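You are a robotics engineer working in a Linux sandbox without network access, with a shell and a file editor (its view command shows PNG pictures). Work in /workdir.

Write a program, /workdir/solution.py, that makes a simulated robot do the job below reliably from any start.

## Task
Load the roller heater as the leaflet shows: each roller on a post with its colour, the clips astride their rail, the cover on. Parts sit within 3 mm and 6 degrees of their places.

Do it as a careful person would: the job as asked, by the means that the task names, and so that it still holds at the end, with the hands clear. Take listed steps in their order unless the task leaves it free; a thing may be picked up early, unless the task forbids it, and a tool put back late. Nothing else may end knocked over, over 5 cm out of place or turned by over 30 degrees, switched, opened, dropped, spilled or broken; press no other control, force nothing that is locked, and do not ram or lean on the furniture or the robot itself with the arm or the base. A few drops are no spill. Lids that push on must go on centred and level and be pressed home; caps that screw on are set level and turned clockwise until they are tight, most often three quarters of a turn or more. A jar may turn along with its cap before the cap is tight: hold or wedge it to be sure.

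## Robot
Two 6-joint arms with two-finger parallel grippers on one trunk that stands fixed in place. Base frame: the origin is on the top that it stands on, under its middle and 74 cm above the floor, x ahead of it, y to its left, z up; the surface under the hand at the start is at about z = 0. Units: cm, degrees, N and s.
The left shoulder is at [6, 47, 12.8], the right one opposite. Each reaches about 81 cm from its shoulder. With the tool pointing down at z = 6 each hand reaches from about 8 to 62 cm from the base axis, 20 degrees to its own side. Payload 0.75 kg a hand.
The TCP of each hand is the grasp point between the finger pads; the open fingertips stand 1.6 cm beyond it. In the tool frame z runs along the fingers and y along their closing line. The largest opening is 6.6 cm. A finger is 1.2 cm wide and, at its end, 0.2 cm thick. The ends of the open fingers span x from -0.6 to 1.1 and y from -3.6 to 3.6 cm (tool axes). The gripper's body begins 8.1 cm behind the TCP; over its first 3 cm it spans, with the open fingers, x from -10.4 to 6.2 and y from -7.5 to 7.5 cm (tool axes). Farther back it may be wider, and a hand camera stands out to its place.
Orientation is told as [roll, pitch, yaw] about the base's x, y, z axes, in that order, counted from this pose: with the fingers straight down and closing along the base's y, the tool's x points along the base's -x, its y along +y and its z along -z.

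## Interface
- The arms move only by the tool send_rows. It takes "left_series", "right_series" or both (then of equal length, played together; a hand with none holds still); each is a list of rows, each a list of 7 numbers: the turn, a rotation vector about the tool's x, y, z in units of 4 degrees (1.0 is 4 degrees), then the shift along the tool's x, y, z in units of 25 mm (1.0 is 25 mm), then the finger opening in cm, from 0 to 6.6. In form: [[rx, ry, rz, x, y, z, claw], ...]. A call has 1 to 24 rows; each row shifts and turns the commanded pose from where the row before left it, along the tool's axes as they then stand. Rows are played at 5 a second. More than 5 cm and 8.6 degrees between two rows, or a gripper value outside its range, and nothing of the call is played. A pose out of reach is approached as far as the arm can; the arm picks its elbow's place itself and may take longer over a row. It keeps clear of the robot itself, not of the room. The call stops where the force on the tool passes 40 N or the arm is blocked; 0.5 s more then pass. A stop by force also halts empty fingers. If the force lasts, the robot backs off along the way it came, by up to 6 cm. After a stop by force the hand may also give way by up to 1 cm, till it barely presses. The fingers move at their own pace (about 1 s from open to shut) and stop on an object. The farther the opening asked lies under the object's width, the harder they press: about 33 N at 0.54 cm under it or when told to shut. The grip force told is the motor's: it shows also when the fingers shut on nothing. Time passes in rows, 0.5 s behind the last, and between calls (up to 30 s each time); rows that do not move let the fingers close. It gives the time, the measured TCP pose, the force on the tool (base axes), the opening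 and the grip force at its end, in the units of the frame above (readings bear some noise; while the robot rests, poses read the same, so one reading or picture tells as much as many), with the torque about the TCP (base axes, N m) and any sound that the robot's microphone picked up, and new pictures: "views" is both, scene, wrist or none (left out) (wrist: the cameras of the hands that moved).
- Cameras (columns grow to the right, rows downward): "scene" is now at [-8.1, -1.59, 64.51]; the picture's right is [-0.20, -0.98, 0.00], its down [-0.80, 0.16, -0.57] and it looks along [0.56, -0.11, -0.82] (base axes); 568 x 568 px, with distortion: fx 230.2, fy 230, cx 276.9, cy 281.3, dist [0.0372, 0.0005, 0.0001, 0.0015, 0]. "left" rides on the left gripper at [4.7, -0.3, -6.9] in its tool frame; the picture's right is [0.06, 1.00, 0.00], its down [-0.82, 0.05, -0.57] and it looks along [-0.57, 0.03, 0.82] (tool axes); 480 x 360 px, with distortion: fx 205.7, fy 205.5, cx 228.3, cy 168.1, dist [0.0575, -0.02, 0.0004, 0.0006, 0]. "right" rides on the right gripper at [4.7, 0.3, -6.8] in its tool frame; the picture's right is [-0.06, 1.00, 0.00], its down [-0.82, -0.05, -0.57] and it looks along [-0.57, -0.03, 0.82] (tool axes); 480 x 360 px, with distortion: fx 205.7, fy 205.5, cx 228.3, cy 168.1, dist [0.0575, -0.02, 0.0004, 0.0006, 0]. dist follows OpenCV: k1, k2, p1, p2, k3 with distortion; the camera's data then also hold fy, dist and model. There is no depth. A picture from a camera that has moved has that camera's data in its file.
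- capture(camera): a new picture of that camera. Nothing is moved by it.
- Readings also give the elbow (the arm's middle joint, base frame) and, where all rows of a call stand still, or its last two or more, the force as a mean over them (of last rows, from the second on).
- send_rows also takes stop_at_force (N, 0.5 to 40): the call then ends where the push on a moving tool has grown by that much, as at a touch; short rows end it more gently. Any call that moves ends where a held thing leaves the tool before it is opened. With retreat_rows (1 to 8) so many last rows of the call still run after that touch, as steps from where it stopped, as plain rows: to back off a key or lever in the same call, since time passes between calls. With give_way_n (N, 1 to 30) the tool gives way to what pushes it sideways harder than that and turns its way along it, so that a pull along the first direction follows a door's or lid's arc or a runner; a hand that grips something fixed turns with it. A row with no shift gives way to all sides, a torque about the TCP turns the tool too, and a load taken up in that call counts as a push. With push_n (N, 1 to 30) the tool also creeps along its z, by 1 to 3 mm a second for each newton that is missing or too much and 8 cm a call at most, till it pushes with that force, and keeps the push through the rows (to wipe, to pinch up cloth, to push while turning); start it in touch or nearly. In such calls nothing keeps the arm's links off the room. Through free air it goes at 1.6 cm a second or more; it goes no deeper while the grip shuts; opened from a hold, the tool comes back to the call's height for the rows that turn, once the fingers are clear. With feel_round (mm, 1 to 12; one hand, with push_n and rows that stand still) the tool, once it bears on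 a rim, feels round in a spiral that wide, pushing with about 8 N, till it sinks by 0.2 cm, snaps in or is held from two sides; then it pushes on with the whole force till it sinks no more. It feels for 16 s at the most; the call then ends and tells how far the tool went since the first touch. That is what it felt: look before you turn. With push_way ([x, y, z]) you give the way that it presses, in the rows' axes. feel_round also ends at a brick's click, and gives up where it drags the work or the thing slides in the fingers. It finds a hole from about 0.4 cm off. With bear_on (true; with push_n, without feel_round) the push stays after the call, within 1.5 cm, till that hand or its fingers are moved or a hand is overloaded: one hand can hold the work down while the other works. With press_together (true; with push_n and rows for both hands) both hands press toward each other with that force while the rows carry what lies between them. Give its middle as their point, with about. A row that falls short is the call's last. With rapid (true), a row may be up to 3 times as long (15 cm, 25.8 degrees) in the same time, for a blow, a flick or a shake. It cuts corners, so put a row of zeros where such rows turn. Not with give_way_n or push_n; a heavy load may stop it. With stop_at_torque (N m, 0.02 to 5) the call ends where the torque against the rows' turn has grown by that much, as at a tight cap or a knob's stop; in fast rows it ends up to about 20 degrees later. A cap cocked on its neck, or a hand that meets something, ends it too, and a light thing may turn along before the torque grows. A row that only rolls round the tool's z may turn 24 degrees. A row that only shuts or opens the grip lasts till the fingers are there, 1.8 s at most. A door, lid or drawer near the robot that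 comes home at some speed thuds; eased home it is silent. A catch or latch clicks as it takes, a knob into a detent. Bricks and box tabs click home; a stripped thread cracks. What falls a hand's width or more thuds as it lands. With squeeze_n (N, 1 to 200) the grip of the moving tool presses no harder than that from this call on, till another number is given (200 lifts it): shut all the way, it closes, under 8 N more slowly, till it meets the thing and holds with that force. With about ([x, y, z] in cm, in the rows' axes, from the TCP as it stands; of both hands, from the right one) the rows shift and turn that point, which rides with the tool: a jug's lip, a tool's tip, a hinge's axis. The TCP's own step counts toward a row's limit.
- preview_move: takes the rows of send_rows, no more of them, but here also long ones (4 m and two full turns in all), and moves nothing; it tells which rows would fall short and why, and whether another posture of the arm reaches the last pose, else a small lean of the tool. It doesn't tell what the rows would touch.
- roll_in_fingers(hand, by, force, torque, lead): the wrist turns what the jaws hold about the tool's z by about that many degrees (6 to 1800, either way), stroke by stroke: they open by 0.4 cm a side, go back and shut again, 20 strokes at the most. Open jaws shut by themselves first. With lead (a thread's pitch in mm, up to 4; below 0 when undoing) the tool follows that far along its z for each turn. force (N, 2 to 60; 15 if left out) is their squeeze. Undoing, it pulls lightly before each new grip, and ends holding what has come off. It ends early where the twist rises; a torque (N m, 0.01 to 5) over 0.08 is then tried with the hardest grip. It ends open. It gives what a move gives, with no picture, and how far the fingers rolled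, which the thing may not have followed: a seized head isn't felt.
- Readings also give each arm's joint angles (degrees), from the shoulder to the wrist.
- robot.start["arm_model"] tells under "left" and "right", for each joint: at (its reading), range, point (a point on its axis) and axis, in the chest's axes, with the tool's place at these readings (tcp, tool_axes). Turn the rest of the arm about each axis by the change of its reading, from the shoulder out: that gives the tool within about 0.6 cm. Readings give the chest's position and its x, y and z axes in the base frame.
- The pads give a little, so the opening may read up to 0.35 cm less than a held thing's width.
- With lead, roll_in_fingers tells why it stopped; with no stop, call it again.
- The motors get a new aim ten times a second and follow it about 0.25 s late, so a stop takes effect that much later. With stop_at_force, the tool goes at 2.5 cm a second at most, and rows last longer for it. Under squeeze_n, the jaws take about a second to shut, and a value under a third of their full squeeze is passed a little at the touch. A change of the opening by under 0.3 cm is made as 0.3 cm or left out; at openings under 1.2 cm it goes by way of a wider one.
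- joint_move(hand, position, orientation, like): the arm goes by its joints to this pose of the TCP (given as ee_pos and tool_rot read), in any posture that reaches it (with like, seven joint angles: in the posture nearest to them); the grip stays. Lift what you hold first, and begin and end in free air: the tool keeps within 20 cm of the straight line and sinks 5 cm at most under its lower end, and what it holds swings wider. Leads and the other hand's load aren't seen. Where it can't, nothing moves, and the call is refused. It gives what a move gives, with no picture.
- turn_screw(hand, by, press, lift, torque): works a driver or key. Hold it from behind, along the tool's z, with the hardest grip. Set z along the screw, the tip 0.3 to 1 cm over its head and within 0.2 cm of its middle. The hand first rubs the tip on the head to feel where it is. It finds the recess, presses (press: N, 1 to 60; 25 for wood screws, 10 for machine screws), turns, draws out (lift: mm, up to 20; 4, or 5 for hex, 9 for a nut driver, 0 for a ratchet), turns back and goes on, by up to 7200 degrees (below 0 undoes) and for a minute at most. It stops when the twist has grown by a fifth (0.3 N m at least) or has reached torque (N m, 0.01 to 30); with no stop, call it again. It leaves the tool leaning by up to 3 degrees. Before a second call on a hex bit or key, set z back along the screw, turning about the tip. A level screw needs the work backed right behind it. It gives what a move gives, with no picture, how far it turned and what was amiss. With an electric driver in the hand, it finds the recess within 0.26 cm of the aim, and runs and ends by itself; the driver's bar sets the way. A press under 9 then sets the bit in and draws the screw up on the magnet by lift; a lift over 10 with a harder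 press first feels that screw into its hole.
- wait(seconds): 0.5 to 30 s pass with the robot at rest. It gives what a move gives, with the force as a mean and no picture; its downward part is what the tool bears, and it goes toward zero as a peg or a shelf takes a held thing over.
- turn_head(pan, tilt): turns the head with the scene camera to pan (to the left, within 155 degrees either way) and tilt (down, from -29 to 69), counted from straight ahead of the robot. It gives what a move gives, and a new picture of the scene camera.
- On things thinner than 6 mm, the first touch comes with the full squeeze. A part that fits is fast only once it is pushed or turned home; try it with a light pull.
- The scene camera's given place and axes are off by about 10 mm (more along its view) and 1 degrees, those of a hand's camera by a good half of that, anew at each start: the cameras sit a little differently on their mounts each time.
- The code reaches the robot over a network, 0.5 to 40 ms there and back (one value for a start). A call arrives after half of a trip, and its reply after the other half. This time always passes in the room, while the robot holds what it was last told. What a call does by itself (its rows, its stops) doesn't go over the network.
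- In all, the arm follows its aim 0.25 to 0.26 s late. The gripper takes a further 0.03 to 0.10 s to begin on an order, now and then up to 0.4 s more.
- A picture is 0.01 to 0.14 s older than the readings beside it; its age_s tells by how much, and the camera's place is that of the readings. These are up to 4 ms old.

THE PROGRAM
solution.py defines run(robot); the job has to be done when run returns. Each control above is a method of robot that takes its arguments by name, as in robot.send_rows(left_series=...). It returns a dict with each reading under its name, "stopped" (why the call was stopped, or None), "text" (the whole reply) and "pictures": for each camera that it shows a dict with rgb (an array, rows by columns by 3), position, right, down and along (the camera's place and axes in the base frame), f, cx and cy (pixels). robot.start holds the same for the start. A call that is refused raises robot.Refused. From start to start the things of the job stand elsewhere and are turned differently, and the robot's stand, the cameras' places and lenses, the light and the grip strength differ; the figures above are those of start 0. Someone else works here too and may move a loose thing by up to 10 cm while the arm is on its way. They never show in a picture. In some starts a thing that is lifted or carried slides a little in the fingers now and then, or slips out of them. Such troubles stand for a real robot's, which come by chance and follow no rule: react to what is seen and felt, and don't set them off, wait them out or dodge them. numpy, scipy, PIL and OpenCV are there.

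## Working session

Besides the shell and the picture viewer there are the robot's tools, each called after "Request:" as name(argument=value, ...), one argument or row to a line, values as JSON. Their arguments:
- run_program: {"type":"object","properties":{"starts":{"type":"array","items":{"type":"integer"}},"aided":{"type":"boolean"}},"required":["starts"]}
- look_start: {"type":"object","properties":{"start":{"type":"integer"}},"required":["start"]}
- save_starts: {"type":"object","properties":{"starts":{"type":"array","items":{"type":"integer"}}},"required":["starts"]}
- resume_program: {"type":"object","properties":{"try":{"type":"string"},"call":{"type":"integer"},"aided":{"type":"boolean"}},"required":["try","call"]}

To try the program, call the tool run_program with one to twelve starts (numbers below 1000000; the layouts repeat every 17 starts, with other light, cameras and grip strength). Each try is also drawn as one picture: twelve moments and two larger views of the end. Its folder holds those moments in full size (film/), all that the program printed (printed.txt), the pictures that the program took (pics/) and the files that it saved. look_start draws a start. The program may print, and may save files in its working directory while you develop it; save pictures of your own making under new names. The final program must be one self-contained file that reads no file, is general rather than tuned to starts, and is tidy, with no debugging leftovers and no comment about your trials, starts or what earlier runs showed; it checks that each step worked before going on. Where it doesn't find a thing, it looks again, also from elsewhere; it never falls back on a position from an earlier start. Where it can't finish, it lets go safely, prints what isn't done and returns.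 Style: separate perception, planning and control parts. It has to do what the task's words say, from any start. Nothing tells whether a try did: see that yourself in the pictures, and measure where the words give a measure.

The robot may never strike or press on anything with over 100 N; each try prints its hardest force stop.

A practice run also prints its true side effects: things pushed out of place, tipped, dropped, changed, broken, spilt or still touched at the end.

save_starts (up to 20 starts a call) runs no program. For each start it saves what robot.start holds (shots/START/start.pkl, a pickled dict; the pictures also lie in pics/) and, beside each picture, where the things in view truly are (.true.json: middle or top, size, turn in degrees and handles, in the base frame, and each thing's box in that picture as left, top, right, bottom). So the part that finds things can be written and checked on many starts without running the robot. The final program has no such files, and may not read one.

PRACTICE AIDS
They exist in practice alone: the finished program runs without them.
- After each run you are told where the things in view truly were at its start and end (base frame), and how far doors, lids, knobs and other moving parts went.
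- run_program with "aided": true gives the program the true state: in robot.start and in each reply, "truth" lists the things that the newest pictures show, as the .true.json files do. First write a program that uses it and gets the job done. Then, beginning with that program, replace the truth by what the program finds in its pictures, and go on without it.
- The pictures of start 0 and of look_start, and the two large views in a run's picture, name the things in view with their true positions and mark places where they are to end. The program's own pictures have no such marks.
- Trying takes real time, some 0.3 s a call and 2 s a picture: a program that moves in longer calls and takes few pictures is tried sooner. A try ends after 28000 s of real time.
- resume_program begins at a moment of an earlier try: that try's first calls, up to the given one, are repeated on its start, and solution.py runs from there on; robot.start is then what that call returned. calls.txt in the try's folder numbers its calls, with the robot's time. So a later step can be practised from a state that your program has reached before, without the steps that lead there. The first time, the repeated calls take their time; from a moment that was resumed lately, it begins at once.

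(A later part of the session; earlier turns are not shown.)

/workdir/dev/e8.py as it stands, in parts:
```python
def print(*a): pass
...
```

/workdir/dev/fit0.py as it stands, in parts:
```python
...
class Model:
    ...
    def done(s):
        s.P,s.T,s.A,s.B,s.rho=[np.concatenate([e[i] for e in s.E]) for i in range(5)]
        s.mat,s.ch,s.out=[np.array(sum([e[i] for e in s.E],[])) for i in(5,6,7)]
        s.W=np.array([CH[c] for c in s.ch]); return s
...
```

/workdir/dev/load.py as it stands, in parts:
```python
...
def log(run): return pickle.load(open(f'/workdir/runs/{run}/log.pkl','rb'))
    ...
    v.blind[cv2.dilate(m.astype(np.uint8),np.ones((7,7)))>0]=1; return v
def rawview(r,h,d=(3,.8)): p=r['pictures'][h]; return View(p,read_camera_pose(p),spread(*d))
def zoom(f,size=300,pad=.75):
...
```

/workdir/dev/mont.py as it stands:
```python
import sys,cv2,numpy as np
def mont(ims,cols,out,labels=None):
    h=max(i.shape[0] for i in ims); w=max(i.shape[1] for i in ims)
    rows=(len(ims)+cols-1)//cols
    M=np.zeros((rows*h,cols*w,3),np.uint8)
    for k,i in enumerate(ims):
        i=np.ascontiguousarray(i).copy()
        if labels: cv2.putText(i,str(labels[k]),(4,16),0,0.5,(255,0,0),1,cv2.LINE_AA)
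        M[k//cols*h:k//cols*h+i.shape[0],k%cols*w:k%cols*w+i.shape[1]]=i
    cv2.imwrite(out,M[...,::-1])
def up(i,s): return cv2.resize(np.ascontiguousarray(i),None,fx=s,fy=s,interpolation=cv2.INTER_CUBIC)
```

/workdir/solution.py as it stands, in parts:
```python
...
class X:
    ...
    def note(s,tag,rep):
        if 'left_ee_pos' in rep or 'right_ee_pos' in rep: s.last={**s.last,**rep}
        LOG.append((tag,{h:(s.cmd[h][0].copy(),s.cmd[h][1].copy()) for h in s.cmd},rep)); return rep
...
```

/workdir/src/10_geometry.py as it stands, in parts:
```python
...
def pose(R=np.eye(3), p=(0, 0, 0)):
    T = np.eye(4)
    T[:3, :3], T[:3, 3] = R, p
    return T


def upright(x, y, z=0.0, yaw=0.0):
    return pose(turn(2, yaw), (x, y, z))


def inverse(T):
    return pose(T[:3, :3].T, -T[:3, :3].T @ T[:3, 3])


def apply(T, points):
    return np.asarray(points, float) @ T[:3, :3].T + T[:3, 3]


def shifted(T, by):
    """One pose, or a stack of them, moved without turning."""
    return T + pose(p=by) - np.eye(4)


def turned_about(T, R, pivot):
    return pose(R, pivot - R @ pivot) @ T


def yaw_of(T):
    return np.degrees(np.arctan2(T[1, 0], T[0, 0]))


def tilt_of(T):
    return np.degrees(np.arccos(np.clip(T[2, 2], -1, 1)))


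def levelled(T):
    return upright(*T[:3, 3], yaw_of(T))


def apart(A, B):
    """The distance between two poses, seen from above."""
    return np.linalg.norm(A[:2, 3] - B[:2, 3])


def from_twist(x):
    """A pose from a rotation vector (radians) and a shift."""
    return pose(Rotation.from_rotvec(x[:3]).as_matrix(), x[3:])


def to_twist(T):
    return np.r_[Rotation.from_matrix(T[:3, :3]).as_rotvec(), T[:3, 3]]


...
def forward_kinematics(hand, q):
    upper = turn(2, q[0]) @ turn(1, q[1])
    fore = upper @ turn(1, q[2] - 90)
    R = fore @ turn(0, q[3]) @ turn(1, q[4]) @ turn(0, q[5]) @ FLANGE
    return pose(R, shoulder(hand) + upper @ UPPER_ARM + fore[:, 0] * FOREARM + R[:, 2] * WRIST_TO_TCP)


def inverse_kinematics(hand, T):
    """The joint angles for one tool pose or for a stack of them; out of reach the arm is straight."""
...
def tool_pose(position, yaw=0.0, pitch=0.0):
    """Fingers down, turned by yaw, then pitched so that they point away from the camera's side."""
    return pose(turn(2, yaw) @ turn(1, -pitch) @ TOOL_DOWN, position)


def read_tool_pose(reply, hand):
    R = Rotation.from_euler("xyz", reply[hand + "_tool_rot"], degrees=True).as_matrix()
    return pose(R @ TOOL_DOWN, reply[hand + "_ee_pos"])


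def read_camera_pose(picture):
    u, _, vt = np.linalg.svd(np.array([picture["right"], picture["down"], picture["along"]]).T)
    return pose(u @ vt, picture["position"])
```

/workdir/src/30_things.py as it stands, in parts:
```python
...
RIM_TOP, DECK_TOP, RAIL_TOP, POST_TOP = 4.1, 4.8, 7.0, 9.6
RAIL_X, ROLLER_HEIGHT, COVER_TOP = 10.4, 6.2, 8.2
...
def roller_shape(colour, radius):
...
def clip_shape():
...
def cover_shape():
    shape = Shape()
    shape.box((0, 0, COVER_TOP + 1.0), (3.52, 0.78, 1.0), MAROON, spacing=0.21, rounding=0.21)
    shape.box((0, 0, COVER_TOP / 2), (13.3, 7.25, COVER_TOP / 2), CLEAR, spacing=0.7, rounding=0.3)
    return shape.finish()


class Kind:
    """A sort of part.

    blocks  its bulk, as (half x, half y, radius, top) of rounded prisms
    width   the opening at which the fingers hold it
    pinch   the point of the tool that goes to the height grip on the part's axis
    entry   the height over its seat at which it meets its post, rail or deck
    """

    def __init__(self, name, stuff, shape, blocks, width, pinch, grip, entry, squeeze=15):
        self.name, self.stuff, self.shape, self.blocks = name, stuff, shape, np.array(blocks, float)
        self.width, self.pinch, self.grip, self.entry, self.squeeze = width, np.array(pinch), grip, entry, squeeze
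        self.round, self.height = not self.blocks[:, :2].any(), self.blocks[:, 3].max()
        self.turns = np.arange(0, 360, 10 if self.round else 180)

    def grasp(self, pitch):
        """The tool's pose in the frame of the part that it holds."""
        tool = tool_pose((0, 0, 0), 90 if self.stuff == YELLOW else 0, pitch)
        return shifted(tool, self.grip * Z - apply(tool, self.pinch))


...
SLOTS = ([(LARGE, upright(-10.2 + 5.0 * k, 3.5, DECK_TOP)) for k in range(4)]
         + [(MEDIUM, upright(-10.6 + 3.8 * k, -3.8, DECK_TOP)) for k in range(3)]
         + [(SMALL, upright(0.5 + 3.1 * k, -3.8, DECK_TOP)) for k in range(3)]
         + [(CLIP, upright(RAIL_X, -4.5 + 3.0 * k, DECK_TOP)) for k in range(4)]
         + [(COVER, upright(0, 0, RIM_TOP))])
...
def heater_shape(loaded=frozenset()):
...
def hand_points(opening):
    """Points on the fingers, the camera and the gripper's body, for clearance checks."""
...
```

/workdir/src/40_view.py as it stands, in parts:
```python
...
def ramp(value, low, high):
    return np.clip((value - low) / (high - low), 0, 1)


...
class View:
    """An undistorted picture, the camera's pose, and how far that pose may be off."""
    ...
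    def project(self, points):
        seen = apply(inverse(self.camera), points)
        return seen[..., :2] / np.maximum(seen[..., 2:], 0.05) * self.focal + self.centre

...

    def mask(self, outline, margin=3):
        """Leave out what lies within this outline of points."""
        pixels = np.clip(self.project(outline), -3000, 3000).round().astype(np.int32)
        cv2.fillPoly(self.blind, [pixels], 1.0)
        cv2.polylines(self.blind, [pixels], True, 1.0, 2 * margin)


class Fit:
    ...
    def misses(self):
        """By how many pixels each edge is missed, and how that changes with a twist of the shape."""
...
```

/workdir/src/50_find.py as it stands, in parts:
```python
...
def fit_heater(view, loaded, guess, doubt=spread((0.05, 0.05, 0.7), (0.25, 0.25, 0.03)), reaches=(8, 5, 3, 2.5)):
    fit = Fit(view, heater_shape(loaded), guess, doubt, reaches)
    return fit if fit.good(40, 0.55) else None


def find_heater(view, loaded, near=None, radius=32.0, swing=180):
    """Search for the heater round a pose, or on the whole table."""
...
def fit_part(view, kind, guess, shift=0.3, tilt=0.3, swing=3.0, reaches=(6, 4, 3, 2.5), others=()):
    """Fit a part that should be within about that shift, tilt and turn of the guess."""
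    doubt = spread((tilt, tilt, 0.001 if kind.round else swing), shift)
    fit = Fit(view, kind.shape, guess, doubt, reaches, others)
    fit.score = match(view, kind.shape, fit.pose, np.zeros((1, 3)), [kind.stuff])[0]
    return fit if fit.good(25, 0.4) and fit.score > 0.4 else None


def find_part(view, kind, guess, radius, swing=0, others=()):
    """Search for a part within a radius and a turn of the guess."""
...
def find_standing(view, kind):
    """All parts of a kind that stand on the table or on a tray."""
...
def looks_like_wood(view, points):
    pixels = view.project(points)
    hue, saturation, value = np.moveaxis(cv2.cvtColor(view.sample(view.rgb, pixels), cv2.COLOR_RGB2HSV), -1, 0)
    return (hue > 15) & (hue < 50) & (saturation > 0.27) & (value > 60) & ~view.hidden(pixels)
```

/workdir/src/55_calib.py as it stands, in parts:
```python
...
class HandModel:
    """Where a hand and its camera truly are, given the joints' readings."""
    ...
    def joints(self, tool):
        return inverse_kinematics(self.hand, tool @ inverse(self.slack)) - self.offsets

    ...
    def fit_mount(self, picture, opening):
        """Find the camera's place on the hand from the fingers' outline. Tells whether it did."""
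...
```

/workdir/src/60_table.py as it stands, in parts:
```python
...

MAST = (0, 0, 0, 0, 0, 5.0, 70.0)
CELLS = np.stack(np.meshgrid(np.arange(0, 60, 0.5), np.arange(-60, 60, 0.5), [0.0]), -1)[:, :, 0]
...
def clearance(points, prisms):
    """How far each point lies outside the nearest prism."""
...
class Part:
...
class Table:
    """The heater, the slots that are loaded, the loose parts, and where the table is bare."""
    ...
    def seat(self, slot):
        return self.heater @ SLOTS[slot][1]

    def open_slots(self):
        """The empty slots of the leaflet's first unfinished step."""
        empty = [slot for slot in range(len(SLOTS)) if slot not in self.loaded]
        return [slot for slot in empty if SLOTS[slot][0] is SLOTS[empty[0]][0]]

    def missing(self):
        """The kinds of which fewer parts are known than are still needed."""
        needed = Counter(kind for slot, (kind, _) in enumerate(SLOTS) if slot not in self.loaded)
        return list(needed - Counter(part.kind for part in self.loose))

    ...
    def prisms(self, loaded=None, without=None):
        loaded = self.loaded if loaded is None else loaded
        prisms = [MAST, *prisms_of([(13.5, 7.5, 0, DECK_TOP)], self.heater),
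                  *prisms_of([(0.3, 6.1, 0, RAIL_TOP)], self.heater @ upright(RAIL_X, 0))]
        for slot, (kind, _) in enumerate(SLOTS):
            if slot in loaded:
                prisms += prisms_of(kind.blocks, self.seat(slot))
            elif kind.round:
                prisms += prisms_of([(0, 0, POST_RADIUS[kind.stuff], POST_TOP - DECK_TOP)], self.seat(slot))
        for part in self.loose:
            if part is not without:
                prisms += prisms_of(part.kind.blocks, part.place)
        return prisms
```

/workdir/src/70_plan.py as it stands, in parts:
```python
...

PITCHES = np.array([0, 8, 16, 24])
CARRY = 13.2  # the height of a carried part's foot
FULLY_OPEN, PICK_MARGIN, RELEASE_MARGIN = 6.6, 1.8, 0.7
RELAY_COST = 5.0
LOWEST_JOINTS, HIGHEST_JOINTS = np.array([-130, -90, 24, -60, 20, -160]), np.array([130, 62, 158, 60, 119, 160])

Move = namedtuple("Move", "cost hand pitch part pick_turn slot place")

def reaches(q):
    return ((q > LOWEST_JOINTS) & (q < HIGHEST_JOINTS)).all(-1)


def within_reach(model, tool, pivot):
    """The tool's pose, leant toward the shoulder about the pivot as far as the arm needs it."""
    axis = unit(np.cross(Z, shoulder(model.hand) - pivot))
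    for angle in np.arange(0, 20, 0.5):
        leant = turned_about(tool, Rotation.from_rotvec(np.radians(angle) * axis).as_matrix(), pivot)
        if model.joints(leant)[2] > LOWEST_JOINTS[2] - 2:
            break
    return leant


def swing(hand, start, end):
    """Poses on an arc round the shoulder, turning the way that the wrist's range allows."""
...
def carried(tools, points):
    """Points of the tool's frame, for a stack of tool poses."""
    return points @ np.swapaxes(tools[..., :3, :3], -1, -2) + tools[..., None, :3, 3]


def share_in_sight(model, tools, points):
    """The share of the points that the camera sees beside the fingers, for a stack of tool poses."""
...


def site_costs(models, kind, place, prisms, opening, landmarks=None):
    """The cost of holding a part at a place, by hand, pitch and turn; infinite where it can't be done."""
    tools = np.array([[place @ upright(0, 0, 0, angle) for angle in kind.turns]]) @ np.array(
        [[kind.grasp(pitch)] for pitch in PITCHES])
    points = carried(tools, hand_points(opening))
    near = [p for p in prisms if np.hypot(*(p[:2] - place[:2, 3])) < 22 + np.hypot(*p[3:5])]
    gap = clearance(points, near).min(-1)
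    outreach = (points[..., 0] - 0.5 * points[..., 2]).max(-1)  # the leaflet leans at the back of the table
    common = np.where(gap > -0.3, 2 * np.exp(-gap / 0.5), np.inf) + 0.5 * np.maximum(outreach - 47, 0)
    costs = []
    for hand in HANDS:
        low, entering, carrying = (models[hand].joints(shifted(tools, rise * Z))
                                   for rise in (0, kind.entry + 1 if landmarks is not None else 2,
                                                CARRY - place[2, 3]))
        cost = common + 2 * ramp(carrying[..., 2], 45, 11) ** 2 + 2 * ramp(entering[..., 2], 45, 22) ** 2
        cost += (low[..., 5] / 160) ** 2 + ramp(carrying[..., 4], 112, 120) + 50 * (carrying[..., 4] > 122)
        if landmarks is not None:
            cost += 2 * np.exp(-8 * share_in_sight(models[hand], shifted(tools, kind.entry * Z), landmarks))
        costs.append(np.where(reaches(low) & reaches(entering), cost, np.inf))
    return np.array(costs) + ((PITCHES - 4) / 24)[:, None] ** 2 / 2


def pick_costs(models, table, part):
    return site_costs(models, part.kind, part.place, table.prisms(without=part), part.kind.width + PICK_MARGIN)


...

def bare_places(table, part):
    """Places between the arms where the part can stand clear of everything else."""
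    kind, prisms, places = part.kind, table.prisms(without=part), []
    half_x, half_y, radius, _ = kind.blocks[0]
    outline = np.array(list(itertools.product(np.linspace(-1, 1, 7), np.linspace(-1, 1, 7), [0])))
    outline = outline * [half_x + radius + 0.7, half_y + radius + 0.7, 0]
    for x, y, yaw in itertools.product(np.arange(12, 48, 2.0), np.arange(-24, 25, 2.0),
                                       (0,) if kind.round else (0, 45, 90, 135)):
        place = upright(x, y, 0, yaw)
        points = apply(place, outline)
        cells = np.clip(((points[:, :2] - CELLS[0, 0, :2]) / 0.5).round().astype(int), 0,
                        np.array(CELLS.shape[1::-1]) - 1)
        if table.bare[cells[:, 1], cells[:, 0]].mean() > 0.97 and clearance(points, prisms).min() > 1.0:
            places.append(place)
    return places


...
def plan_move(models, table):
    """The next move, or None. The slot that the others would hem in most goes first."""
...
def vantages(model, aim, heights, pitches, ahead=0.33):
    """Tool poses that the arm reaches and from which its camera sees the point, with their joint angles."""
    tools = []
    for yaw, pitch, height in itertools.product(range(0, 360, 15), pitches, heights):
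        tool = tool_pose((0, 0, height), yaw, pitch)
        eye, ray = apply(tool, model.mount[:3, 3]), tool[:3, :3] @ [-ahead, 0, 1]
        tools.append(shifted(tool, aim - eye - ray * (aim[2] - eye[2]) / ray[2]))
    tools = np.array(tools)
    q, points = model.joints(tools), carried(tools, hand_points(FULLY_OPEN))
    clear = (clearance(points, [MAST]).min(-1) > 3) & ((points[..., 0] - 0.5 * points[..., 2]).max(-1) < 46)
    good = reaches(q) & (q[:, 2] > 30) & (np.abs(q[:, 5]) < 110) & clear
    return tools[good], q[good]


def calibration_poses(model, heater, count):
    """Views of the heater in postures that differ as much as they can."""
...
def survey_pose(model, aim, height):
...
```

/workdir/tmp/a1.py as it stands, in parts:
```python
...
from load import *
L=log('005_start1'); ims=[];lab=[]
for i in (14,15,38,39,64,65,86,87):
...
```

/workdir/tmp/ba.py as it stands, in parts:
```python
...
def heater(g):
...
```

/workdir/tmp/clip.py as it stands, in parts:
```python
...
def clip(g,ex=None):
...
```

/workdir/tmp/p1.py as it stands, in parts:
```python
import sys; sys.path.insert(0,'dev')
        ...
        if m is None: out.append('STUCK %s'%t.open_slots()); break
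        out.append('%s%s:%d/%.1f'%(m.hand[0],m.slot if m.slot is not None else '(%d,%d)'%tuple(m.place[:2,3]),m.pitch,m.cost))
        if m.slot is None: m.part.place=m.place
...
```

```bash
cd /workdir && python3 - <<'E'
p='src/30_things.py'; s=open(p).read()
a=s.index('class Kind:'); b=s.index('KINDS = ')
s=s[:a]+'''Grasp = namedtuple("Grasp", "tool pinch width cost")


def grasps(width, depth, height, yaw=0, pitches=(0, 8, 16, 24), cost=0.0):
    """Tool poses in a part's frame that pinch it at that height, that far from the TCP along the fingers."""
    pinch, tools = np.array([0.28, 0, depth]), [tool_pose((0, 0, 0), yaw, pitch) for pitch in pitches]
    return [Grasp(shifted(tool, height * Z - apply(tool, pinch)), pinch, width, cost + (pitch - 4) ** 2 / 1200)
            for tool, pitch in zip(tools, pitches)]


class Kind:
    """A sort of part.

    blocks  its bulk, as (half x, half y, radius, top) of rounded prisms
    entry   the height over its seat at which it meets its post, rail or deck
    turns   the turns about its axis that leave it as it is
    """

    def __init__(self, name, stuff, shape, blocks, grasps, entry, squeeze=15):
        self.name, self.stuff, self.shape, self.blocks = name, stuff, shape, np.array(blocks, float)
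        self.grasps, self.entry, self.squeeze = grasps, entry, squeeze
        self.round, self.height = not self.blocks[:, :2].any(), self.blocks[:, 3].max()
        self.turns = np.array([upright(0, 0, 0, angle) for angle in range(0, 360, 10 if self.round else 180)])


def roller_kind(name, colour, radius):
    return Kind(name, colour, roller_shape(colour, radius), [(0, 0, radius, ROLLER_HEIGHT)],
                grasps(2 * radius - 0.15, 1.7, ROLLER_HEIGHT - 2.1), POST_TOP - DECK_TOP)


ROLLERS = LARGE, MEDIUM, SMALL = (roller_kind("large purple roller", PURPLE, 1.86),
                                  roller_kind("medium pink roller", PINK, 1.43),
                                  roller_kind("small green roller", GREEN, 1.15))
CLIP = Kind("clip", YELLOW, clip_shape(), [(1.27, 1.2, 0, 2.4), (0.95, 0.8, 0, 3.85)],
            grasps(1.62, 0.85, 3.8, yaw=90) + grasps(2.3, 1.0, 2.55, pitches=(0, 12), cost=1.0), RAIL_TOP - DECK_TOP)
COVER = Kind("cover", MAROON, cover_shape(), [(13.3, 7.3, 0, COVER_TOP), (3.5, 0.8, 0, COVER_TOP + 2)],
             grasps(1.45, 1.1, COVER_TOP + 1.1), DECK_TOP - RIM_TOP, squeeze=25)
'''+s[b:]
open(p,'w').write(s)

p='src/60_table.py'; s=open(p).read()
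s=s.replace("MAST = (0, 0, 0, 0, 0, 5.0, 70.0)","MAST = [(0, 0, 0, 0, 0, 5.3, 5.0), (-2, 0, 0, 0, 0, 3.5, 70.0)]").replace("prisms = [MAST, ","prisms = [*MAST, ")
open(p,'w').write(s)

p='src/70_plan.py'; s=open(p).read()
s=s.replace("PITCHES = np.array([0, 8, 16, 24])\n","")
s=s.replace('"cost hand pitch part pick_turn slot place"','"cost hand part grasp pick_turn slot place"')
s=s.replace("clearance(points, [MAST])","clearance(points, MAST)")
a=s.index('def site_costs'); b=s.index('def bare_places')
s=s[:a]+'''def site_costs(models, kind, place, prisms, margin, landmarks=None):
    """The cost of holding a part at a place, by hand, grasp and turn; infinite where it can't be done."""
    tools = place @ kind.turns @ np.array([[grasp.tool] for grasp in kind.grasps])
    points = carried(tools, np.array([[hand_points(grasp.width + margin)] for grasp in kind.grasps]))
    near = [p for p in prisms if np.hypot(*(p[:2] - place[:2, 3])) < 22 + np.hypot(*p[3:5])]
    gap = clearance(points, near).min(-1)
    outreach = (points[..., 0] - 0.5 * points[..., 2]).max(-1)  # the leaflet leans at the back of the table
    common = np.where(gap > -0.3, 2 * np.exp(-gap / 0.5), np.inf) + 0.5 * np.maximum(outreach - 47, 0)
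    entry = 1.0 if landmarks is None else kind.entry
    costs = []
    for hand in HANDS:
        low, entering, carrying = (models[hand].joints(shifted(tools, rise * Z))
                                   for rise in (0, entry + 1, CARRY - place[2, 3]))
        cost = common + 2 * ramp(carrying[..., 2], 45, 11) ** 2 + 2 * ramp(entering[..., 2], 45, 22) ** 2
        cost += (low[..., 5] / 160) ** 2 + ramp(carrying[..., 4], 112, 120) + 50 * (carrying[..., 4] > 122)
        if landmarks is not None:
            cost += 2 * np.exp(-8 * share_in_sight(models[hand], shifted(tools, entry * Z), landmarks))
        costs.append(np.where(reaches(low) & reaches(entering), cost, np.inf))
    return np.array(costs) + [[grasp.cost] for grasp in kind.grasps]


def pick_costs(models, table, part):
    return site_costs(models, part.kind, part.place, table.prisms(without=part), PICK_MARGIN)


def seat_costs(models, table, slot, loaded=None):
    kind, landmarks = SLOTS[slot][0], apply(table.heater, heater_shape(table.loaded).points[::3])
    costs = site_costs(models, kind, table.seat(slot), table.prisms(loaded), RELEASE_MARGIN, landmarks)
    return costs + [[np.inf if grasp.makeshift else 0] for grasp in kind.grasps]


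def best_move(part, picks, puts, slot, place):
    total = picks.min(2) + puts.min(2)
    best = hand, grasp = np.unravel_index(total.argmin(), total.shape)
    pick_turn, put_turn = (part.kind.turns[costs[best].argmin()] for costs in (picks, puts))
    return Move(total[best], HANDS[hand], part, part.kind.grasps[grasp], pick_turn, slot, place @ put_turn)


'''+s[b:]
s=s.replace("table.prisms(without=part), part.kind.width + PICK_MARGIN)","table.prisms(without=part), PICK_MARGIN)")
open(p,'w').write(s)
p='src/30_things.py'; s=open(p).read()
s=s.replace('"tool pinch width cost"','"tool pinch width cost makeshift"').replace('pitches=(0, 8, 16, 24), cost=0.0):','pitches=(0, 8, 16, 24), makeshift=False):')
s=s.replace('width, cost + (pitch - 4) ** 2 / 1200)','width, (pitch - 4) ** 2 / 1200, makeshift)').replace("pitches=(0, 12), cost=1.0), RAIL","pitches=(0, 12), makeshift=True),\n            RAIL")
s=s.replace('''that far from the TCP along the fingers."""''','''that far from the TCP along the fingers.

    A makeshift grasp serves only to stand the part somewhere else.
    """''')
open(p,'w').write(s)
E
sed -i 's/m.pitch,m.cost/m.part.kind.grasps.index(m.grasp) if 0 else [g is m.grasp for g in m.part.kind.grasps].index(True),m.cost/' tmp/p1.py
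export OMP_NUM_THREADS=1 OPENBLAS_NUM_THREADS=1; (python3 tmp/p1.py 0 1 6 9 > tmp/o1 &  python3 tmp/p1.py 11 13 14 > tmp/o2; wait); cat tmp/o1 tmp/o2
```

```text
0 16 4s r2:2/0.8 l(12,8):1/5.8 r0:1/0.7 l1:3/1.8 l3:1/0.5 r6:3/1.3 l(12,4):1/6.0 r5:0/0.9 l(12,8):2/6.1 r4:1/0.9 l7:3/1.6 l8:2/1.1 l9:1/0.4 r10:1/2.2 r11:2/1.4 r13:1/0.9 r12:0/1.3 r14:0/1.3 [6, 6]
1 16 2s l1:3/1.2 l0:3/3.7 l2:3/1.4 l3:2/1.1 l5:1/0.7 l6:1/1.0 l4:2/1.4 l7:1/1.0 l8:1/0.7 l9:1/0.6 r10:1/2.0 r11:2/1.2 r13:1/0.6 r12:0/0.8 r14:0/1.4 [6, 6]
6 16 2s l1:2/0.7 l0:3/1.8 l2:1/0.7 l3:2/0.8 l5:1/0.7 l6:1/1.0 l4:1/0.9 l7:1/0.9 l8:1/0.6 l9:1/0.7 r10:1/2.0 r11:2/1.4 r12:0/0.9 r13:0/2.2 r14:1/1.5 [6, 6]
9 16 4s r1:1/0.6 l0:3/1.7 l2:3/1.8 l3:3/2.6 r4:0/0.8 l(26,0):1/6.0 r5:0/0.9 l(26,0):1/6.1 r6:0/1.0 r7:2/1.2 l(26,0):1/6.0 r8:0/1.0 l(26,0):1/5.6 r9:1/0.6 r10:1/2.3 r11:0/1.4 r12:0/1.0 r13:2/2.5 r14:0/1.4 [6, 6]
11 16 4s l1:2/0.9 l2:3/2.4 l0:1/0.6 l(14,-4):0/5.5 r3:0/0.4 l6:2/1.0 l5:1/0.9 l4:1/0.9 l7:3/1.7 l(14,6):1/5.6 r8:1/0.6 l(14,6):3/6.3 r9:1/0.4 r10:1/2.0 r11:0/1.4 r12:1/0.9 r13:3/2.5 r14:0/1.3 [6, 6]
13 16 2s l1:2/1.1 l0:3/4.6 l2:1/0.6 l3:0/0.4 l4:3/1.5 l5:2/1.0 l6:3/1.9 l7:0/0.9 l8:1/0.5 l9:1/0.5 r10:3/3.2 r11:2/1.2 r12:1/0.8 r(12,-2):5/6.4 r13:1/0.9 r14:1/4.9 [6, 6]
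14 16 3s l1:1/0.5 l2:1/0.8 l0:1/0.9 l3:2/0.9 l4:1/0.8 l5:2/1.8 l6:3/2.0 l7:3/2.7 l8:3/3.9 l(24,10):1/6.8 r9:2/1.8 r11:1/2.4 r10:1/2.0 r12:2/1.3 r13:3/4.6 r14:1/1.5 [6, 6]
```

```bash
cd /workdir && df -h /workdir | tail -1; du -sh runs; ls runs/005_start1/pics | head -12; head -20 runs/005_start1/calls.txt; python3 - <<'E'
import sys; sys.path.insert(0,'dev')
from load import *
L=log('005_start1')
for i,(t,c,r) in enumerate(L[:16]):
    if r.get('pictures'): print(i,t,{k:[x for x in p if x!='rgb'] for k,p in r['pictures'].items()}, r['text'][-200:].replace('\n','|'))
print(L[15][2]['truth'][:3])
E
```

```text
/dev/vda        252G  1.8G   80G   3% /
306M	runs
000_left.json
000_left.png
000_right.json
000_right.png
000_scene.json
000_scene.png
004_left.json
004_left.png
007_left.json
007_left.png
011_left.json
011_left.png
1 1.8 s send_rows
2 6.1 s send_rows
3 7.6 s send_rows
4 8.7 s send_rows
5 9.6 s send_rows
6 9.6 s capture
7 10.8 s send_rows
8 11.8 s send_rows
9 11.8 s capture
10 12.5 s send_rows
11 13.4 s send_rows
12 14.3 s send_rows
13 14.3 s capture
14 16.9 s send_rows
15 18.8 s send_rows
16 23.3 s send_rows
17 24.4 s send_rows
18 24.4 s capture
19 26.1 s send_rows
20 26.1 s capture
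0 start {'scene': ['position', 'right', 'down', 'along', 'f', 'cx', 'cy', 'fy', 'dist', 'model', 'age_s'], 'right': ['position', 'right', 'down', 'along', 'f', 'cx', 'cy', 'fy', 'dist', 'model', 'age_s'], 'left': ['position', 'right', 'down', 'along', 'f', 'cx', 'cy', 'fy', 'dist', 'model', 'age_s']} 0.0, 62.9, -0.1, 98.8, 52.1]|right_elbow: [15.41, -34.92, 39.29]|chest position: [0.01, 0.01, 12.81]|chest axes: [[1.0, 0.0004, 0.0], [-0.0004, 1.0, 0.0], [0.0, 0.0, 1.0]]|head pan, tilt: [-6.6, 62.0]
3 R {'left': ['position', 'right', 'down', 'along', 'f', 'cx', 'cy', 'fy', 'dist', 'model', 'age_s']}  43.42]|left joints allow a turn about the tool's z of: [220.0, -120.0]|chest position: [0.01, 0.01, 12.81]|chest axes: [[1.0, 0.0, 0.0], [0.0, 1.0, 0.0], [0.0, 0.0, 1.0]]|head pan, tilt: [-6.6, 62.0]
6 R {'left': ['position', 'right', 'down', 'along', 'f', 'cx', 'cy', 'fy', 'dist', 'model', 'age_s']} taken
9 R {'left': ['position', 'right', 'down', 'along', 'f', 'cx', 'cy', 'fy', 'dist', 'model', 'age_s']} taken
13 R {'left': ['position', 'right', 'down', 'along', 'f', 'cx', 'cy', 'fy', 'dist', 'model', 'age_s']} taken
14 G {'left': ['position', 'right', 'down', 'along', 'f', 'cx', 'cy', 'fy', 'dist', 'model', 'age_s']}  43.29]|left joints allow a turn about the tool's z of: [220.0, -120.0]|chest position: [0.01, 0.01, 12.81]|chest axes: [[1.0, 0.0, 0.0], [0.0, 1.0, 0.0], [0.0, 0.0, 1.0]]|head pan, tilt: [-6.6, 62.0]
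15 G {'left': ['position', 'right', 'down', 'along', 'f', 'cx', 'cy', 'fy', 'dist', 'model', 'age_s']}  43.29]|left joints allow a turn about the tool's z of: [220.0, -120.0]|chest position: [0.01, 0.01, 12.81]|chest axes: [[1.0, 0.0, 0.0], [0.0, 1.0, 0.0], [0.0, 0.0, 1.0]]|head pan, tilt: [-6.6, 62.0]
[{'name': 'roller heater', 'centre': [21.5, -6.7, 4.8], 'size': [27.0, 15.0, 9.6], 'yaw': 179.0, 'tilt': 0, 'foot_top_z': [0.0, 9.6]}, {'name': 'large roller', 'centre': [36.7, 34.7, 3.7], 'size': [3.7, 3.7, 6.2], 'yaw': 126.0, 'tilt': 0, 'foot_top_z': [0.6, 6.8]}, {'name': 'large roller', 'centre': [34.8, 16.0, 3.7], 'size': [3.7, 3.7, 6.2], 'yaw': -90.0, 'tilt': 0, 'foot_top_z': [0.6, 6.8]}]
```

```bash
cd /workdir && sed -i 's/np.array(\[-130, -90, 24, -60, 20, -160\])/np.array([-130, -90, 27, -60, 20, -160])/; s/LOWEST_JOINTS\[2\] - 2:/LOWEST_JOINTS[2]:/' src/70_plan.py && python3 - <<'E'
p='/workdir/src/70_plan.py'; s=open(p).read()
s=s.replace('''            cost += 2 * np.exp(-8 * share_in_sight(models[hand], shifted(tools, entry * Z), landmarks))
''','''            for rise in (entry + 1, CARRY - place[2, 3]):
                cost += 1.5 * np.exp(-8 * share_in_sight(models[hand], shifted(tools, rise * Z), landmarks))
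''')
open(p,'w').write(s)
E
cat > src/80_arm.py <<'E'
# =============================================================================
# Control
# =============================================================================

class Setback(Exception):
    """A step did not work; the job takes stock before it goes on."""


class Arm:
    """Brings one hand to true poses, learning on the way by how much it trails its command."""

    STEP = 0.6

    def __init__(self, robot, hand):
        self.robot, self.hand = robot, hand
        self.command = read_tool_pose(robot.start, hand)
        self.model = HandModel(hand, inverse(self.command) @ read_camera_pose(robot.start["pictures"][hand]))
        self.opening = FULLY_OPEN
        self.read(robot.start)
        self.goal, self.bias = self.tool, np.zeros(6)

    @property
    def tool(self):
        return self.model.tool(self.q)

    def read(self, reply):
        self.q = inverse_kinematics(self.hand, read_tool_pose(reply, self.hand))
        self.width = reply[self.hand + "_gripper_width"]

    def play(self, commands, **options):
        """Send commanded poses as rows."""
        for first in range(0, len(commands), 24):
            rows = []
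            for command in commands[first:first + 24]:
                step = to_twist(inverse(self.command) @ command)
                rows.append([*map(float, np.r_[np.degrees(step[:3]) / 4, step[3:] / 2.5, self.opening])])
                self.command = command
            reply = self.robot.send_rows(**{self.hand + "_series": rows}, **options)
            self.read(reply)
            if reply["stopped"]:
                self.command, self.goal, self.bias = read_tool_pose(reply, self.hand), self.tool, np.zeros(6)
                raise Setback(f"the {self.hand} arm stopped: {reply['stopped']}")
        return reply

    def follow(self, goals, point):
        """Move through true poses. The bias turns and shifts the command about that point of the tool."""
        commands, bias = [self.command], from_twist(self.bias)
        for self.goal in goals:
            aim = shifted(turned_about(self.goal, bias[:3, :3], apply(self.goal, point)), bias[:3, 3])
            commands += swing(self.hand, commands[-1], forward_kinematics(self.hand, self.model.joints(aim)))
        self.play(commands[1:])

    def miss(self, goal, point):
        """The turn and the shift that would bring that point of the tool to where the goal has it."""
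        return np.r_[to_twist(goal @ inverse(self.tool))[:3], apply(goal, point) - apply(self.tool, point)]

    def reachable(self, goal, point):
        return within_reach(self.model, goal, apply(goal, point))

    def travel(self, goal, point=np.zeros(3)):
        """Swing over to a pose that is clear of everything."""
        self.bias = np.r_[np.zeros(5), 0.4]
        self.follow([self.reachable(goal, point)], point)
        self.bias += self.miss(self.goal, point)

    def lower(self, goal, point, push):
        """Come straight down on the goal, until the command leads by that much more. Returns the height left."""
        least = self.bias[5] - push
        while True:
            height = -self.miss(goal, point)[5]
            if height < 0.08 or self.bias[5] < least:
                return height
            step = min(height, max(self.STEP, (height - 1.5) / 2))
            self.follow([self.reachable(shifted(goal, (height - step) * Z), point)], point)
            self.bias += np.array([0.3, 0.3, 0.6, 0.7, 0.7, 1.0]) * self.miss(self.goal, point)

    def rise(self, height, point=np.zeros(3)):
        """Go straight up until that point of the tool is at the height."""
        start, self.bias[5] = self.goal, 0.4
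        for _ in range(3):
            low = apply(self.tool, point)[2]
            if low > height - 0.5:
                return
            heights = np.linspace(low, height, int((height - low) / 1.5) + 2)[1:] - apply(start, point)[2]
            self.follow([self.reachable(shifted(start, rise * Z), point) for rise in heights], point)
            self.bias[5] += self.miss(self.goal, point)[5]

    def set_fingers(self, opening, **options):
        self.opening = min(opening, FULLY_OPEN)
        self.play([self.command] * 2, **options)

    def picture(self):
        return self.play([self.command], views="wrist")["pictures"][self.hand]

    def look(self):
        picture = self.picture()
        return self.model.view(picture, self.q, self.width)


E
cat > src/90_job.py <<'E'
FINGERTIP = np.array([0.3, 0.0, 1.75])
SURVEY_AIMS = ((30, 20), (30, 42), (45, 26), (16, 8), (44, 4), (46, 46), (18, 30), (30, 56), (54, 14))


class Hold:
    """A part in a hand: its kind, and its pose in the tool's frame."""

    def __init__(self, kind, grasp):
        self.kind, self.grasp, self.place = kind, grasp, inverse(grasp.tool)

    @property
    def foot(self):
        return self.place[:3, 3]

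    def tool_for(self, place):
        return place @ inverse(self.place)


class Job:
    def __init__(self, robot):
        self.robot, self.table = robot, Table()
        self.arms = {hand: Arm(robot, hand) for hand in HANDS}
        self.models = {hand: arm.model for hand, arm in self.arms.items()}
        self.out = set(HANDS)

    # ---- Sharing the table between the hands ----

    def park(self, hand):
        arm = self.arms[hand]
        arm.rise(CARRY, FINGERTIP)
        arm.opening = FULLY_OPEN
        arm.travel(tool_pose((24, 45 * SIDE[hand], 26)))
        self.out.discard(hand)

    def take_turn(self, hand):
        for other in self.out - {hand}:
            self.park(other)
        self.out.add(hand)
        return self.arms[hand]

    # ---- Looking ----

    def look(self, arm):
        view = arm.look()
        if arm.model.doubt is CAMERA_DOUBT:
            self.table.bare |= looks_like_wood(view, CELLS)
        return view

    def locate_heater(self):
        """Find the heater with the head's camera, the hands out of the way."""
        for hand in sorted(self.out):
            self.park(hand)
        for pan, tilt in ((0, 58), (-20, 52), (20, 52), (0, 45)):
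            picture = self.robot.turn_head(pan=pan, tilt=tilt)["pictures"]["scene"]
            fit = find_heater(View(picture, read_camera_pose(picture), SCENE_DOUBT), self.table.loaded)
            if fit:
                self.table.heater = upright(*fit.pose[:2, 3], 0, yaw_of(fit.pose))
                return
        raise Setback("the heater is not to be seen")

    def calibrate(self):
        """Learn where the cameras sit and how far the joints' readings are off, from views of the heater."""
        self.locate_heater()
        sightings = []
        for hand in HANDS:
            arm = self.take_turn(hand)
            for tool in calibration_poses(arm.model, self.table.heater, 6):
                arm.travel(tool)
                fit = find_heater(arm.look(), self.table.loaded, self.table.heater, 7, 15)
                if fit:
                    sightings.append((hand, arm.q, fit))
        if min(sum(hand == sighting[0] for sighting in sightings) for hand in HANDS) < 4:
            raise Setback("the hands' cameras did not find the heater")
        self.table.heater, misses = calibrate(self.models, sightings, self.table.heater)
        if misses.max() > 5:
            raise Setback("the views of the heater disagree")
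        for model in self.models.values():
            model.doubt = CAMERA_DOUBT

    def note_parts(self, view, kinds):
        for kind in kinds:
            for fit in find_standing(view, kind):
                self.table.note(kind, fit)

    def survey(self):
        """Look over the table until every part that is still needed has been seen."""
        for height, aims, hand in itertools.product((26, 19), (SURVEY_AIMS[:3], SURVEY_AIMS[3:]), HANDS):
            for x, y in aims:
                tool = survey_pose(self.models[hand], np.array([x, y * SIDE[hand], 3.0]), height)
                if self.table.missing() and tool is not None:
                    arm = self.take_turn(hand)
                    arm.opening = FULLY_OPEN
                    arm.travel(tool)
                    self.note_parts(self.look(arm), self.table.missing())

    def sight_part(self, arm, part, radius, swing):
        """Look at a loose part again and make sure that it still is where it was."""
        view, was = self.look(arm), part.place
        fit = find_part(view, part.kind, was, radius, swing)
        if not fit:
            self.table.loose.remove(part)
            self.note_parts(view, [part.kind])
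            raise Setback(f"a {part.kind.name} is not where it was")
        part.place, part.doubt = levelled(fit.pose), 0.0
        if apart(part.place, was) > 1.0:
            raise Setback(f"a {part.kind.name} has moved")

    def sight_hold(self, arm, hold):
        """Look at the part in the hand. Returns the view with that part masked."""
        view = self.look(arm)
        fit = fit_part(view, hold.kind, arm.tool @ hold.place, 0.25, 2.5, 2.5, (8, 6, 4, 3, 2.5))
        if not fit or abs(arm.width - hold.grasp.width) > 0.4:
            raise Setback(f"the {hold.kind.name} is not in the hand as it should be")
        hold.place = inverse(arm.tool) @ fit.pose
        view.mask(apply(fit.pose, hold.kind.shape.points[hold.kind.shape.stuff != CLEAR]), convex=True)
        return view

    def sight_heater(self, view):
        """Look at the heater again and make sure that it still is where it was."""
        table, was = self.table, self.table.heater
        fit = fit_heater(view, table.loaded, was) or find_heater(view, table.loaded, was, 12, 35)
        if not fit:
            raise Setback("the heater is not where it was")
        table.heater = upright(*fit.pose[:2, 3], 0, yaw_of(fit.pose))
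        if apart(table.heater, was) > 1.5:
            raise Setback("the heater has moved")
        return fit.pose

    # ---- Handling ----

    def pick(self, arm, move):
        part, grasp, kind = move.part, move.grasp, move.part.kind

        def gripping(rise=0.0):
            return shifted(part.place @ move.pick_turn @ grasp.tool, rise * Z)

        arm.opening = grasp.width + PICK_MARGIN
        tip = apply(gripping(), FINGERTIP)[2]
        rise = CARRY + 1 - tip
        arm.travel(shifted(gripping(), gripping()[:3, 2] * rise / gripping()[2, 2]), grasp.pinch)
        self.sight_part(arm, part, 2.0, 12)
        arm.travel(gripping(rise), grasp.pinch)
        arm.lower(gripping(part.place[2, 3] + kind.height + 1.0 - tip), grasp.pinch, 3.0)
        self.sight_part(arm, part, 0.6, 0)
        if arm.lower(gripping(), grasp.pinch, 1.2) > 0.4:
            raise Setback(f"the fingers did not get down to the {kind.name}")
        arm.set_fingers(0.0, squeeze_n=kind.squeeze)
        self.table.loose.remove(part)
        if abs(arm.width - grasp.width) > 0.4:
            raise Setback(f"the fingers missed the {kind.name}")
        hold = Hold(kind, grasp)
        arm.rise(CARRY, hold.foot)
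        return hold

    def seat(self, arm, hold, move):
        kind = hold.kind

        def seated():
            return hold.tool_for(self.sight_heater(self.sight_hold(arm, hold)) @ move.place)

        above = hold.tool_for(self.table.heater @ move.place)
        arm.travel(shifted(above, (CARRY - move.place[2, 3]) * Z), hold.foot)
        for _ in range(6):
            arm.lower(shifted(seated(), (kind.entry + 0.7) * Z), hold.foot, 3.0)
            goal = seated()
            if np.linalg.norm(arm.miss(goal, hold.foot)[3:5]) < 0.15:
                if arm.lower(shifted(goal, -0.15 * Z), hold.foot, 1.1) < 0.45:
                    return
            arm.rise(move.place[2, 3] + kind.entry + 3, hold.foot)
        raise Setback(f"the {kind.name} does not go home")

    def stand(self, arm, hold, place):
        arm.travel(shifted(hold.tool_for(place), CARRY * Z), hold.foot)
        self.sight_hold(arm, hold)
        arm.lower(shifted(hold.tool_for(place), 1.5 * Z), hold.foot, 3.0)
        arm.lower(shifted(hold.tool_for(place), -0.15 * Z), hold.foot, 0.9)
        self.table.loose.append(Part(hold.kind, levelled(arm.tool @ hold.place)))

    def carry_out(self, move):
        arm = self.take_turn(move.hand)
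        hold = self.pick(arm, move)
        if move.slot is None:
            self.stand(arm, hold, move.place)
            arm.set_fingers(hold.grasp.width + PICK_MARGIN)
        else:
            self.seat(arm, hold, move)
            arm.set_fingers(hold.grasp.width + RELEASE_MARGIN)
            self.table.loaded |= {move.slot}
        arm.rise(CARRY + 1, FINGERTIP)

    def run(self):
        for hand, arm in self.arms.items():
            arm.model.fit_mount(self.robot.start["pictures"][hand], arm.width)
        for _ in range(3):
            try:
                self.calibrate()
                break
            except Setback as setback:
                print(setback)
        while self.table.open_slots():
            if self.table.missing():
                self.survey()
            self.carry_out(plan_move(self.models, self.table))
        for hand in sorted(self.out):
            self.park(hand)


def run(robot):
    Job(robot).run()
E
python3 - <<'E'
p='/workdir/src/40_view.py'; s=open(p).read()
s=s.replace('''    def mask(self, outline, margin=3):
        """Leave out what lies within this outline of points."""
        pixels = np.clip(self.project(outline), -3000, 3000).round().astype(np.int32)
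''','''    def mask(self, outline, margin=3, convex=False):
        """Leave out what lies within this outline of points, or within their hull."""
        pixels = np.clip(self.project(outline), -3000, 3000).round().astype(np.int32)
        pixels = cv2.convexHull(pixels) if convex else pixels
''')
open(p,'w').write(s)
E
cat > dev/trace.py <<'E'


# ---- dev tracing (not part of the final file) ----
import pickle as _pk, traceback as _tb, time as _time
_OUT = []
_CALLS = []
def _log(*a): _OUT.append('%4d ' % len(_CALLS) + ' '.join(str(x) for x in a))
def _r(v, n=2): return '[' + ' '.join('%.*f' % (n, x) for x in np.ravel(v)) + ']'
def _tw(T): x = to_twist(T); return _r(np.degrees(x[:3]), 1) + _r(x[3:])
class _Proxy:
    def __init__(s, r): s._r = r; s.start = r.start; s.Refused = r.Refused; s.last = r.start; s.truth = r.start.get('truth')
    def __getattr__(s, name):
        def call(**kw):
            try: rep = getattr(s._r, name)(**kw)
            except s.Refused as e:
                _log('REFUSED', name, e); _CALLS.append((name, kw, str(e))); raise
            _CALLS.append((name, kw, _strip(rep))); s.last = rep
            if rep.get('pictures') and rep.get('truth'): s.truth = rep['truth']
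            if rep.get('stopped'): _log('STOPPED', rep['stopped'])
            return rep
        return call
def _strip(rep):
    out = {k: v for k, v in rep.items() if k not in ('arm_model',)}
    out['pictures'] = {c: {k: v for k, v in p.items() if k != 'rgb'} for c, p in (rep.get('pictures') or {}).items()}
    return out
def _wrap(owner, name, after=None, before=None):
    f = owner[name] if isinstance(owner, dict) else getattr(owner, name, None)
    if f is None: return
    def g(*a, **k):
        if before: before(*a, **k)
        out = f(*a, **k)
        if after: after(out, *a, **k)
        return out
    if isinstance(owner, dict): owner[name] = g
    else: setattr(owner, name, g)
_FITS = []
def _fitlog(what, fit, guess):
    if fit is None: return _log('   ', what, 'NONE')
    _FITS.append((len(_CALLS), what, fit)) if globals().get('_KEEP') else None
    _log('   ', what, '%d/%d' % (fit.support, fit.expected), 's%.2f' % getattr(fit, 'score', 0), 'at', _r(fit.pose[:3, 3]), 'yaw %.1f tilt %.1f' % (yaw_of(fit.pose), tilt_of(fit.pose)),
         'd', _tw(inverse(guess) @ fit.pose) if guess is not None else '', 'sd', _r(np.sqrt(np.diag(fit.covariance)[3:])))
_depth = [0]
def _nested(name, label):
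    f = globals()[name]
    def g(*a, **k):
        _depth[0] += 1
        try: out = f(*a, **k)
        finally: _depth[0] -= 1
        if not _depth[0]: label(out, *a, **k)
        return out
    globals()[name] = g
_nested('fit_part', lambda o, v, kind, guess, *a, **k: _fitlog('fit ' + kind.name, o, guess))
_nested('find_part', lambda o, v, kind, guess, *a, **k: _fitlog('find ' + kind.name, o, guess))
_nested('fit_heater', lambda o, v, l, guess, *a, **k: _fitlog('fit heater', o, guess))
_nested('find_heater', lambda o, v, l, near=None, *a, **k: _fitlog('find heater', o, near))
_nested('find_standing', lambda o, v, kind: [_fitlog('standing ' + kind.name, f, None) for f in o])
_G = globals()
_wrap(_G, 'calibrate', lambda o, m, *a: _log('CALIB', _r(o[1], 1), [_r(x.offsets, 1) for x in m.values()]))
_wrap(_G, 'plan_move', lambda m, *a, **k: _log('PLAN', m and (m.hand, m.part.kind.name, _r(m.part.place[:3, 3], 1), 'grasp', [g is m.grasp for g in m.part.kind.grasps].index(True), 'slot', m.slot, _r(m.place[:3, 3], 1), 'cost %.1f' % m.cost)))
_wrap(Arm, 'follow', lambda o, s, goals, point: _log('      go', s.hand[0], _r(apply(s.tool, point)), 'miss', _r(np.degrees(s.miss(s.goal, point)[:3]), 1), _r(s.miss(s.goal, point)[3:]), 'bias', _r(s.bias[3:]), 'F', _r(s.robot.last[s.hand + '_wrist_force'], 0), 'w', s.width))
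_wrap(Arm, 'lower', lambda o, s, goal, point, *a, **k: _log('    lowered, left %.2f' % o, 'miss', _r(s.miss(goal, point)[3:5])))
_wrap(Arm, 'set_fingers', lambda o, s, op, **k: _log('    fingers', op, '->', s.width))
_wrap(Setback, '__init__', lambda o, s, m='': _log('SETBACK', m))
for _n in ('pick', 'seat', 'stand', 'survey', 'park', 'locate_heater', 'recover', 'inspect', 'check_seated'):
    _wrap(Job, _n, before=lambda *a, _n=_n, **k: _log(' ', _n.upper()))
_run = run
def run(robot):
    p = _Proxy(robot); t0 = _time.process_time()
    try: _run(p)
    except Exception:
        _log(_tb.format_exc()); print(_tb.format_exc()[-600:])
    finally:
        _log('END t', p.last.get('time_s'), 'cpu %.0f' % (_time.process_time() - t0))
        if not globals().get('_KEEP'):
            open('trace.txt', 'w').write('\n'.join(_OUT) + '\n')
            _pk.dump((_strip(robot.start) | {'arm_model': None}, _CALLS), open('calls.pkl', 'wb'))
            print('calls', len(_CALLS), '|', ' | '.join(l.strip()[:90] for l in _OUT if 'SETBACK' in l)[-700:])
E
cat > dev/build.sh <<'E'
#!/bin/bash
cd /workdir; cat src/*.py > solution.py; [ "$1" = final ] || cat dev/trace.py >> solution.py; python3 -c "exec(open('solution.py').read())" && wc -l solution.py
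E
chmod +x dev/build.sh; dev/build.sh
```

```text
1413 solution.py
```

Request:
run_program(
  starts=[7],
  aided=true,
)

```text
start 7: the program ran to its end; ended at 85 s after 40 calls; force stops 1, the hardest at 50 N; side effects: roller medium is still touched; picture: runs/009_start7/film.png
truly, at the start (base frame, cm): roller heater middle [27.7, 0.2, 4.8], turned -84.0 degrees; large roller middle [48.0, 21.5, 3.7], turned -150.0 degrees; large roller middle [35.0, 27.0, 3.7], turned 174.0 degrees; large roller middle [28.7, 29.4, 3.7], turned -159.0 degrees; large roller middle [26.3, 36.5, 3.7], turned -90.0 degrees; medium roller middle [47.4, 29.0, 3.7], turned -157.0 degrees; medium roller middle [35.8, 37.0, 3.7], turned -90.0 degrees; medium roller middle [26.3, 21.0, 3.7], turned -90.0 degrees; small roller middle [41.5, 35.3, 3.7], turned -111.0 degrees; small roller middle [47.2, 37.6, 3.7], turned -49.0 degrees; small roller middle [35.1, 20.5, 3.7], turned 86.0 degrees; roller clip middle [23.7, -21.7, 2.5], turned 87.0 degrees; roller clip middle [29.9, -29.6, 2.5], turned 167.0 degrees; roller clip middle [26.8, -35.5, 2.5], turned -90.0 degrees; roller clip middle [26.8, -41.5, 2.5], turned -90.0 degrees; clear roller cover middle [43.4, -32.5, 5.7], turned -90.0 degrees
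truly, at the end (base frame, cm): roller heater middle [27.7, 0.2, 4.8], turned -84.0 degrees; large roller middle [48.0, 21.5, 3.7], turned -150.0 degrees; large roller middle [35.0, 27.0, 3.7], turned 174.0 degrees; large roller middle [28.7, 29.4, 3.7], turned -159.0 degrees; large roller middle [26.3, 36.5, 3.7], turned -90.0 degrees; medium roller middle [47.4, 29.0, 3.7], turned -157.0 degrees; medium roller middle [38.6, 34.0, 2.7], turned -124.0 degrees; medium roller middle [26.3, 21.0, 3.7], turned -90.0 degrees; small roller middle [41.5, 35.3, 3.7], turned -111.0 degrees; small roller middle [47.2, 37.6, 3.7], turned -49.0 degrees; small roller middle [35.1, 20.5, 3.7], turned 86.0 degrees; roller clip middle [23.7, -21.7, 2.5], turned 87.0 degrees; roller clip middle [29.9, -29.6, 2.5], turned 167.0 degrees; roller clip middle [26.8, -35.5, 2.5], turned -90.0 degrees; roller clip middle [26.8, -41.5, 2.5], turned -90.0 degrees; clear roller cover middle [43.4, -32.5, 5.7], turned -90.0 degrees
oint) for rise in heights], point)
    ~~~~~~~~~~~^^^^^^^^^^^^^^^^^^^^^^^^^^^^^^^^^^^^^^^^^^^^^^^^^^^^^^^^^^^^^^^^^^^^^^^^^^^^^^
  File "solution.py", line 1367, in g
    out = f(*a, **k)
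  File "solution.py", line 1079, in follow
    self.play(commands[1:])
    ~~~~~~~~~^^^^^^^^^^^^^^
  File "solution.py", line 1070, in play
    raise Setback(f"the {self.hand} arm stopped: {reply['stopped']}")
<run_path>.Setback: the left arm stopped: stopped in row 5 (left hand): the force on the tool passed its limit at 50 N (the readings are from after the stop); the commanded pose is now the measured one

calls 40 | 40 SETBACK the left arm stopped: stopped in row 5 (left hand): the force on the tool passe
```

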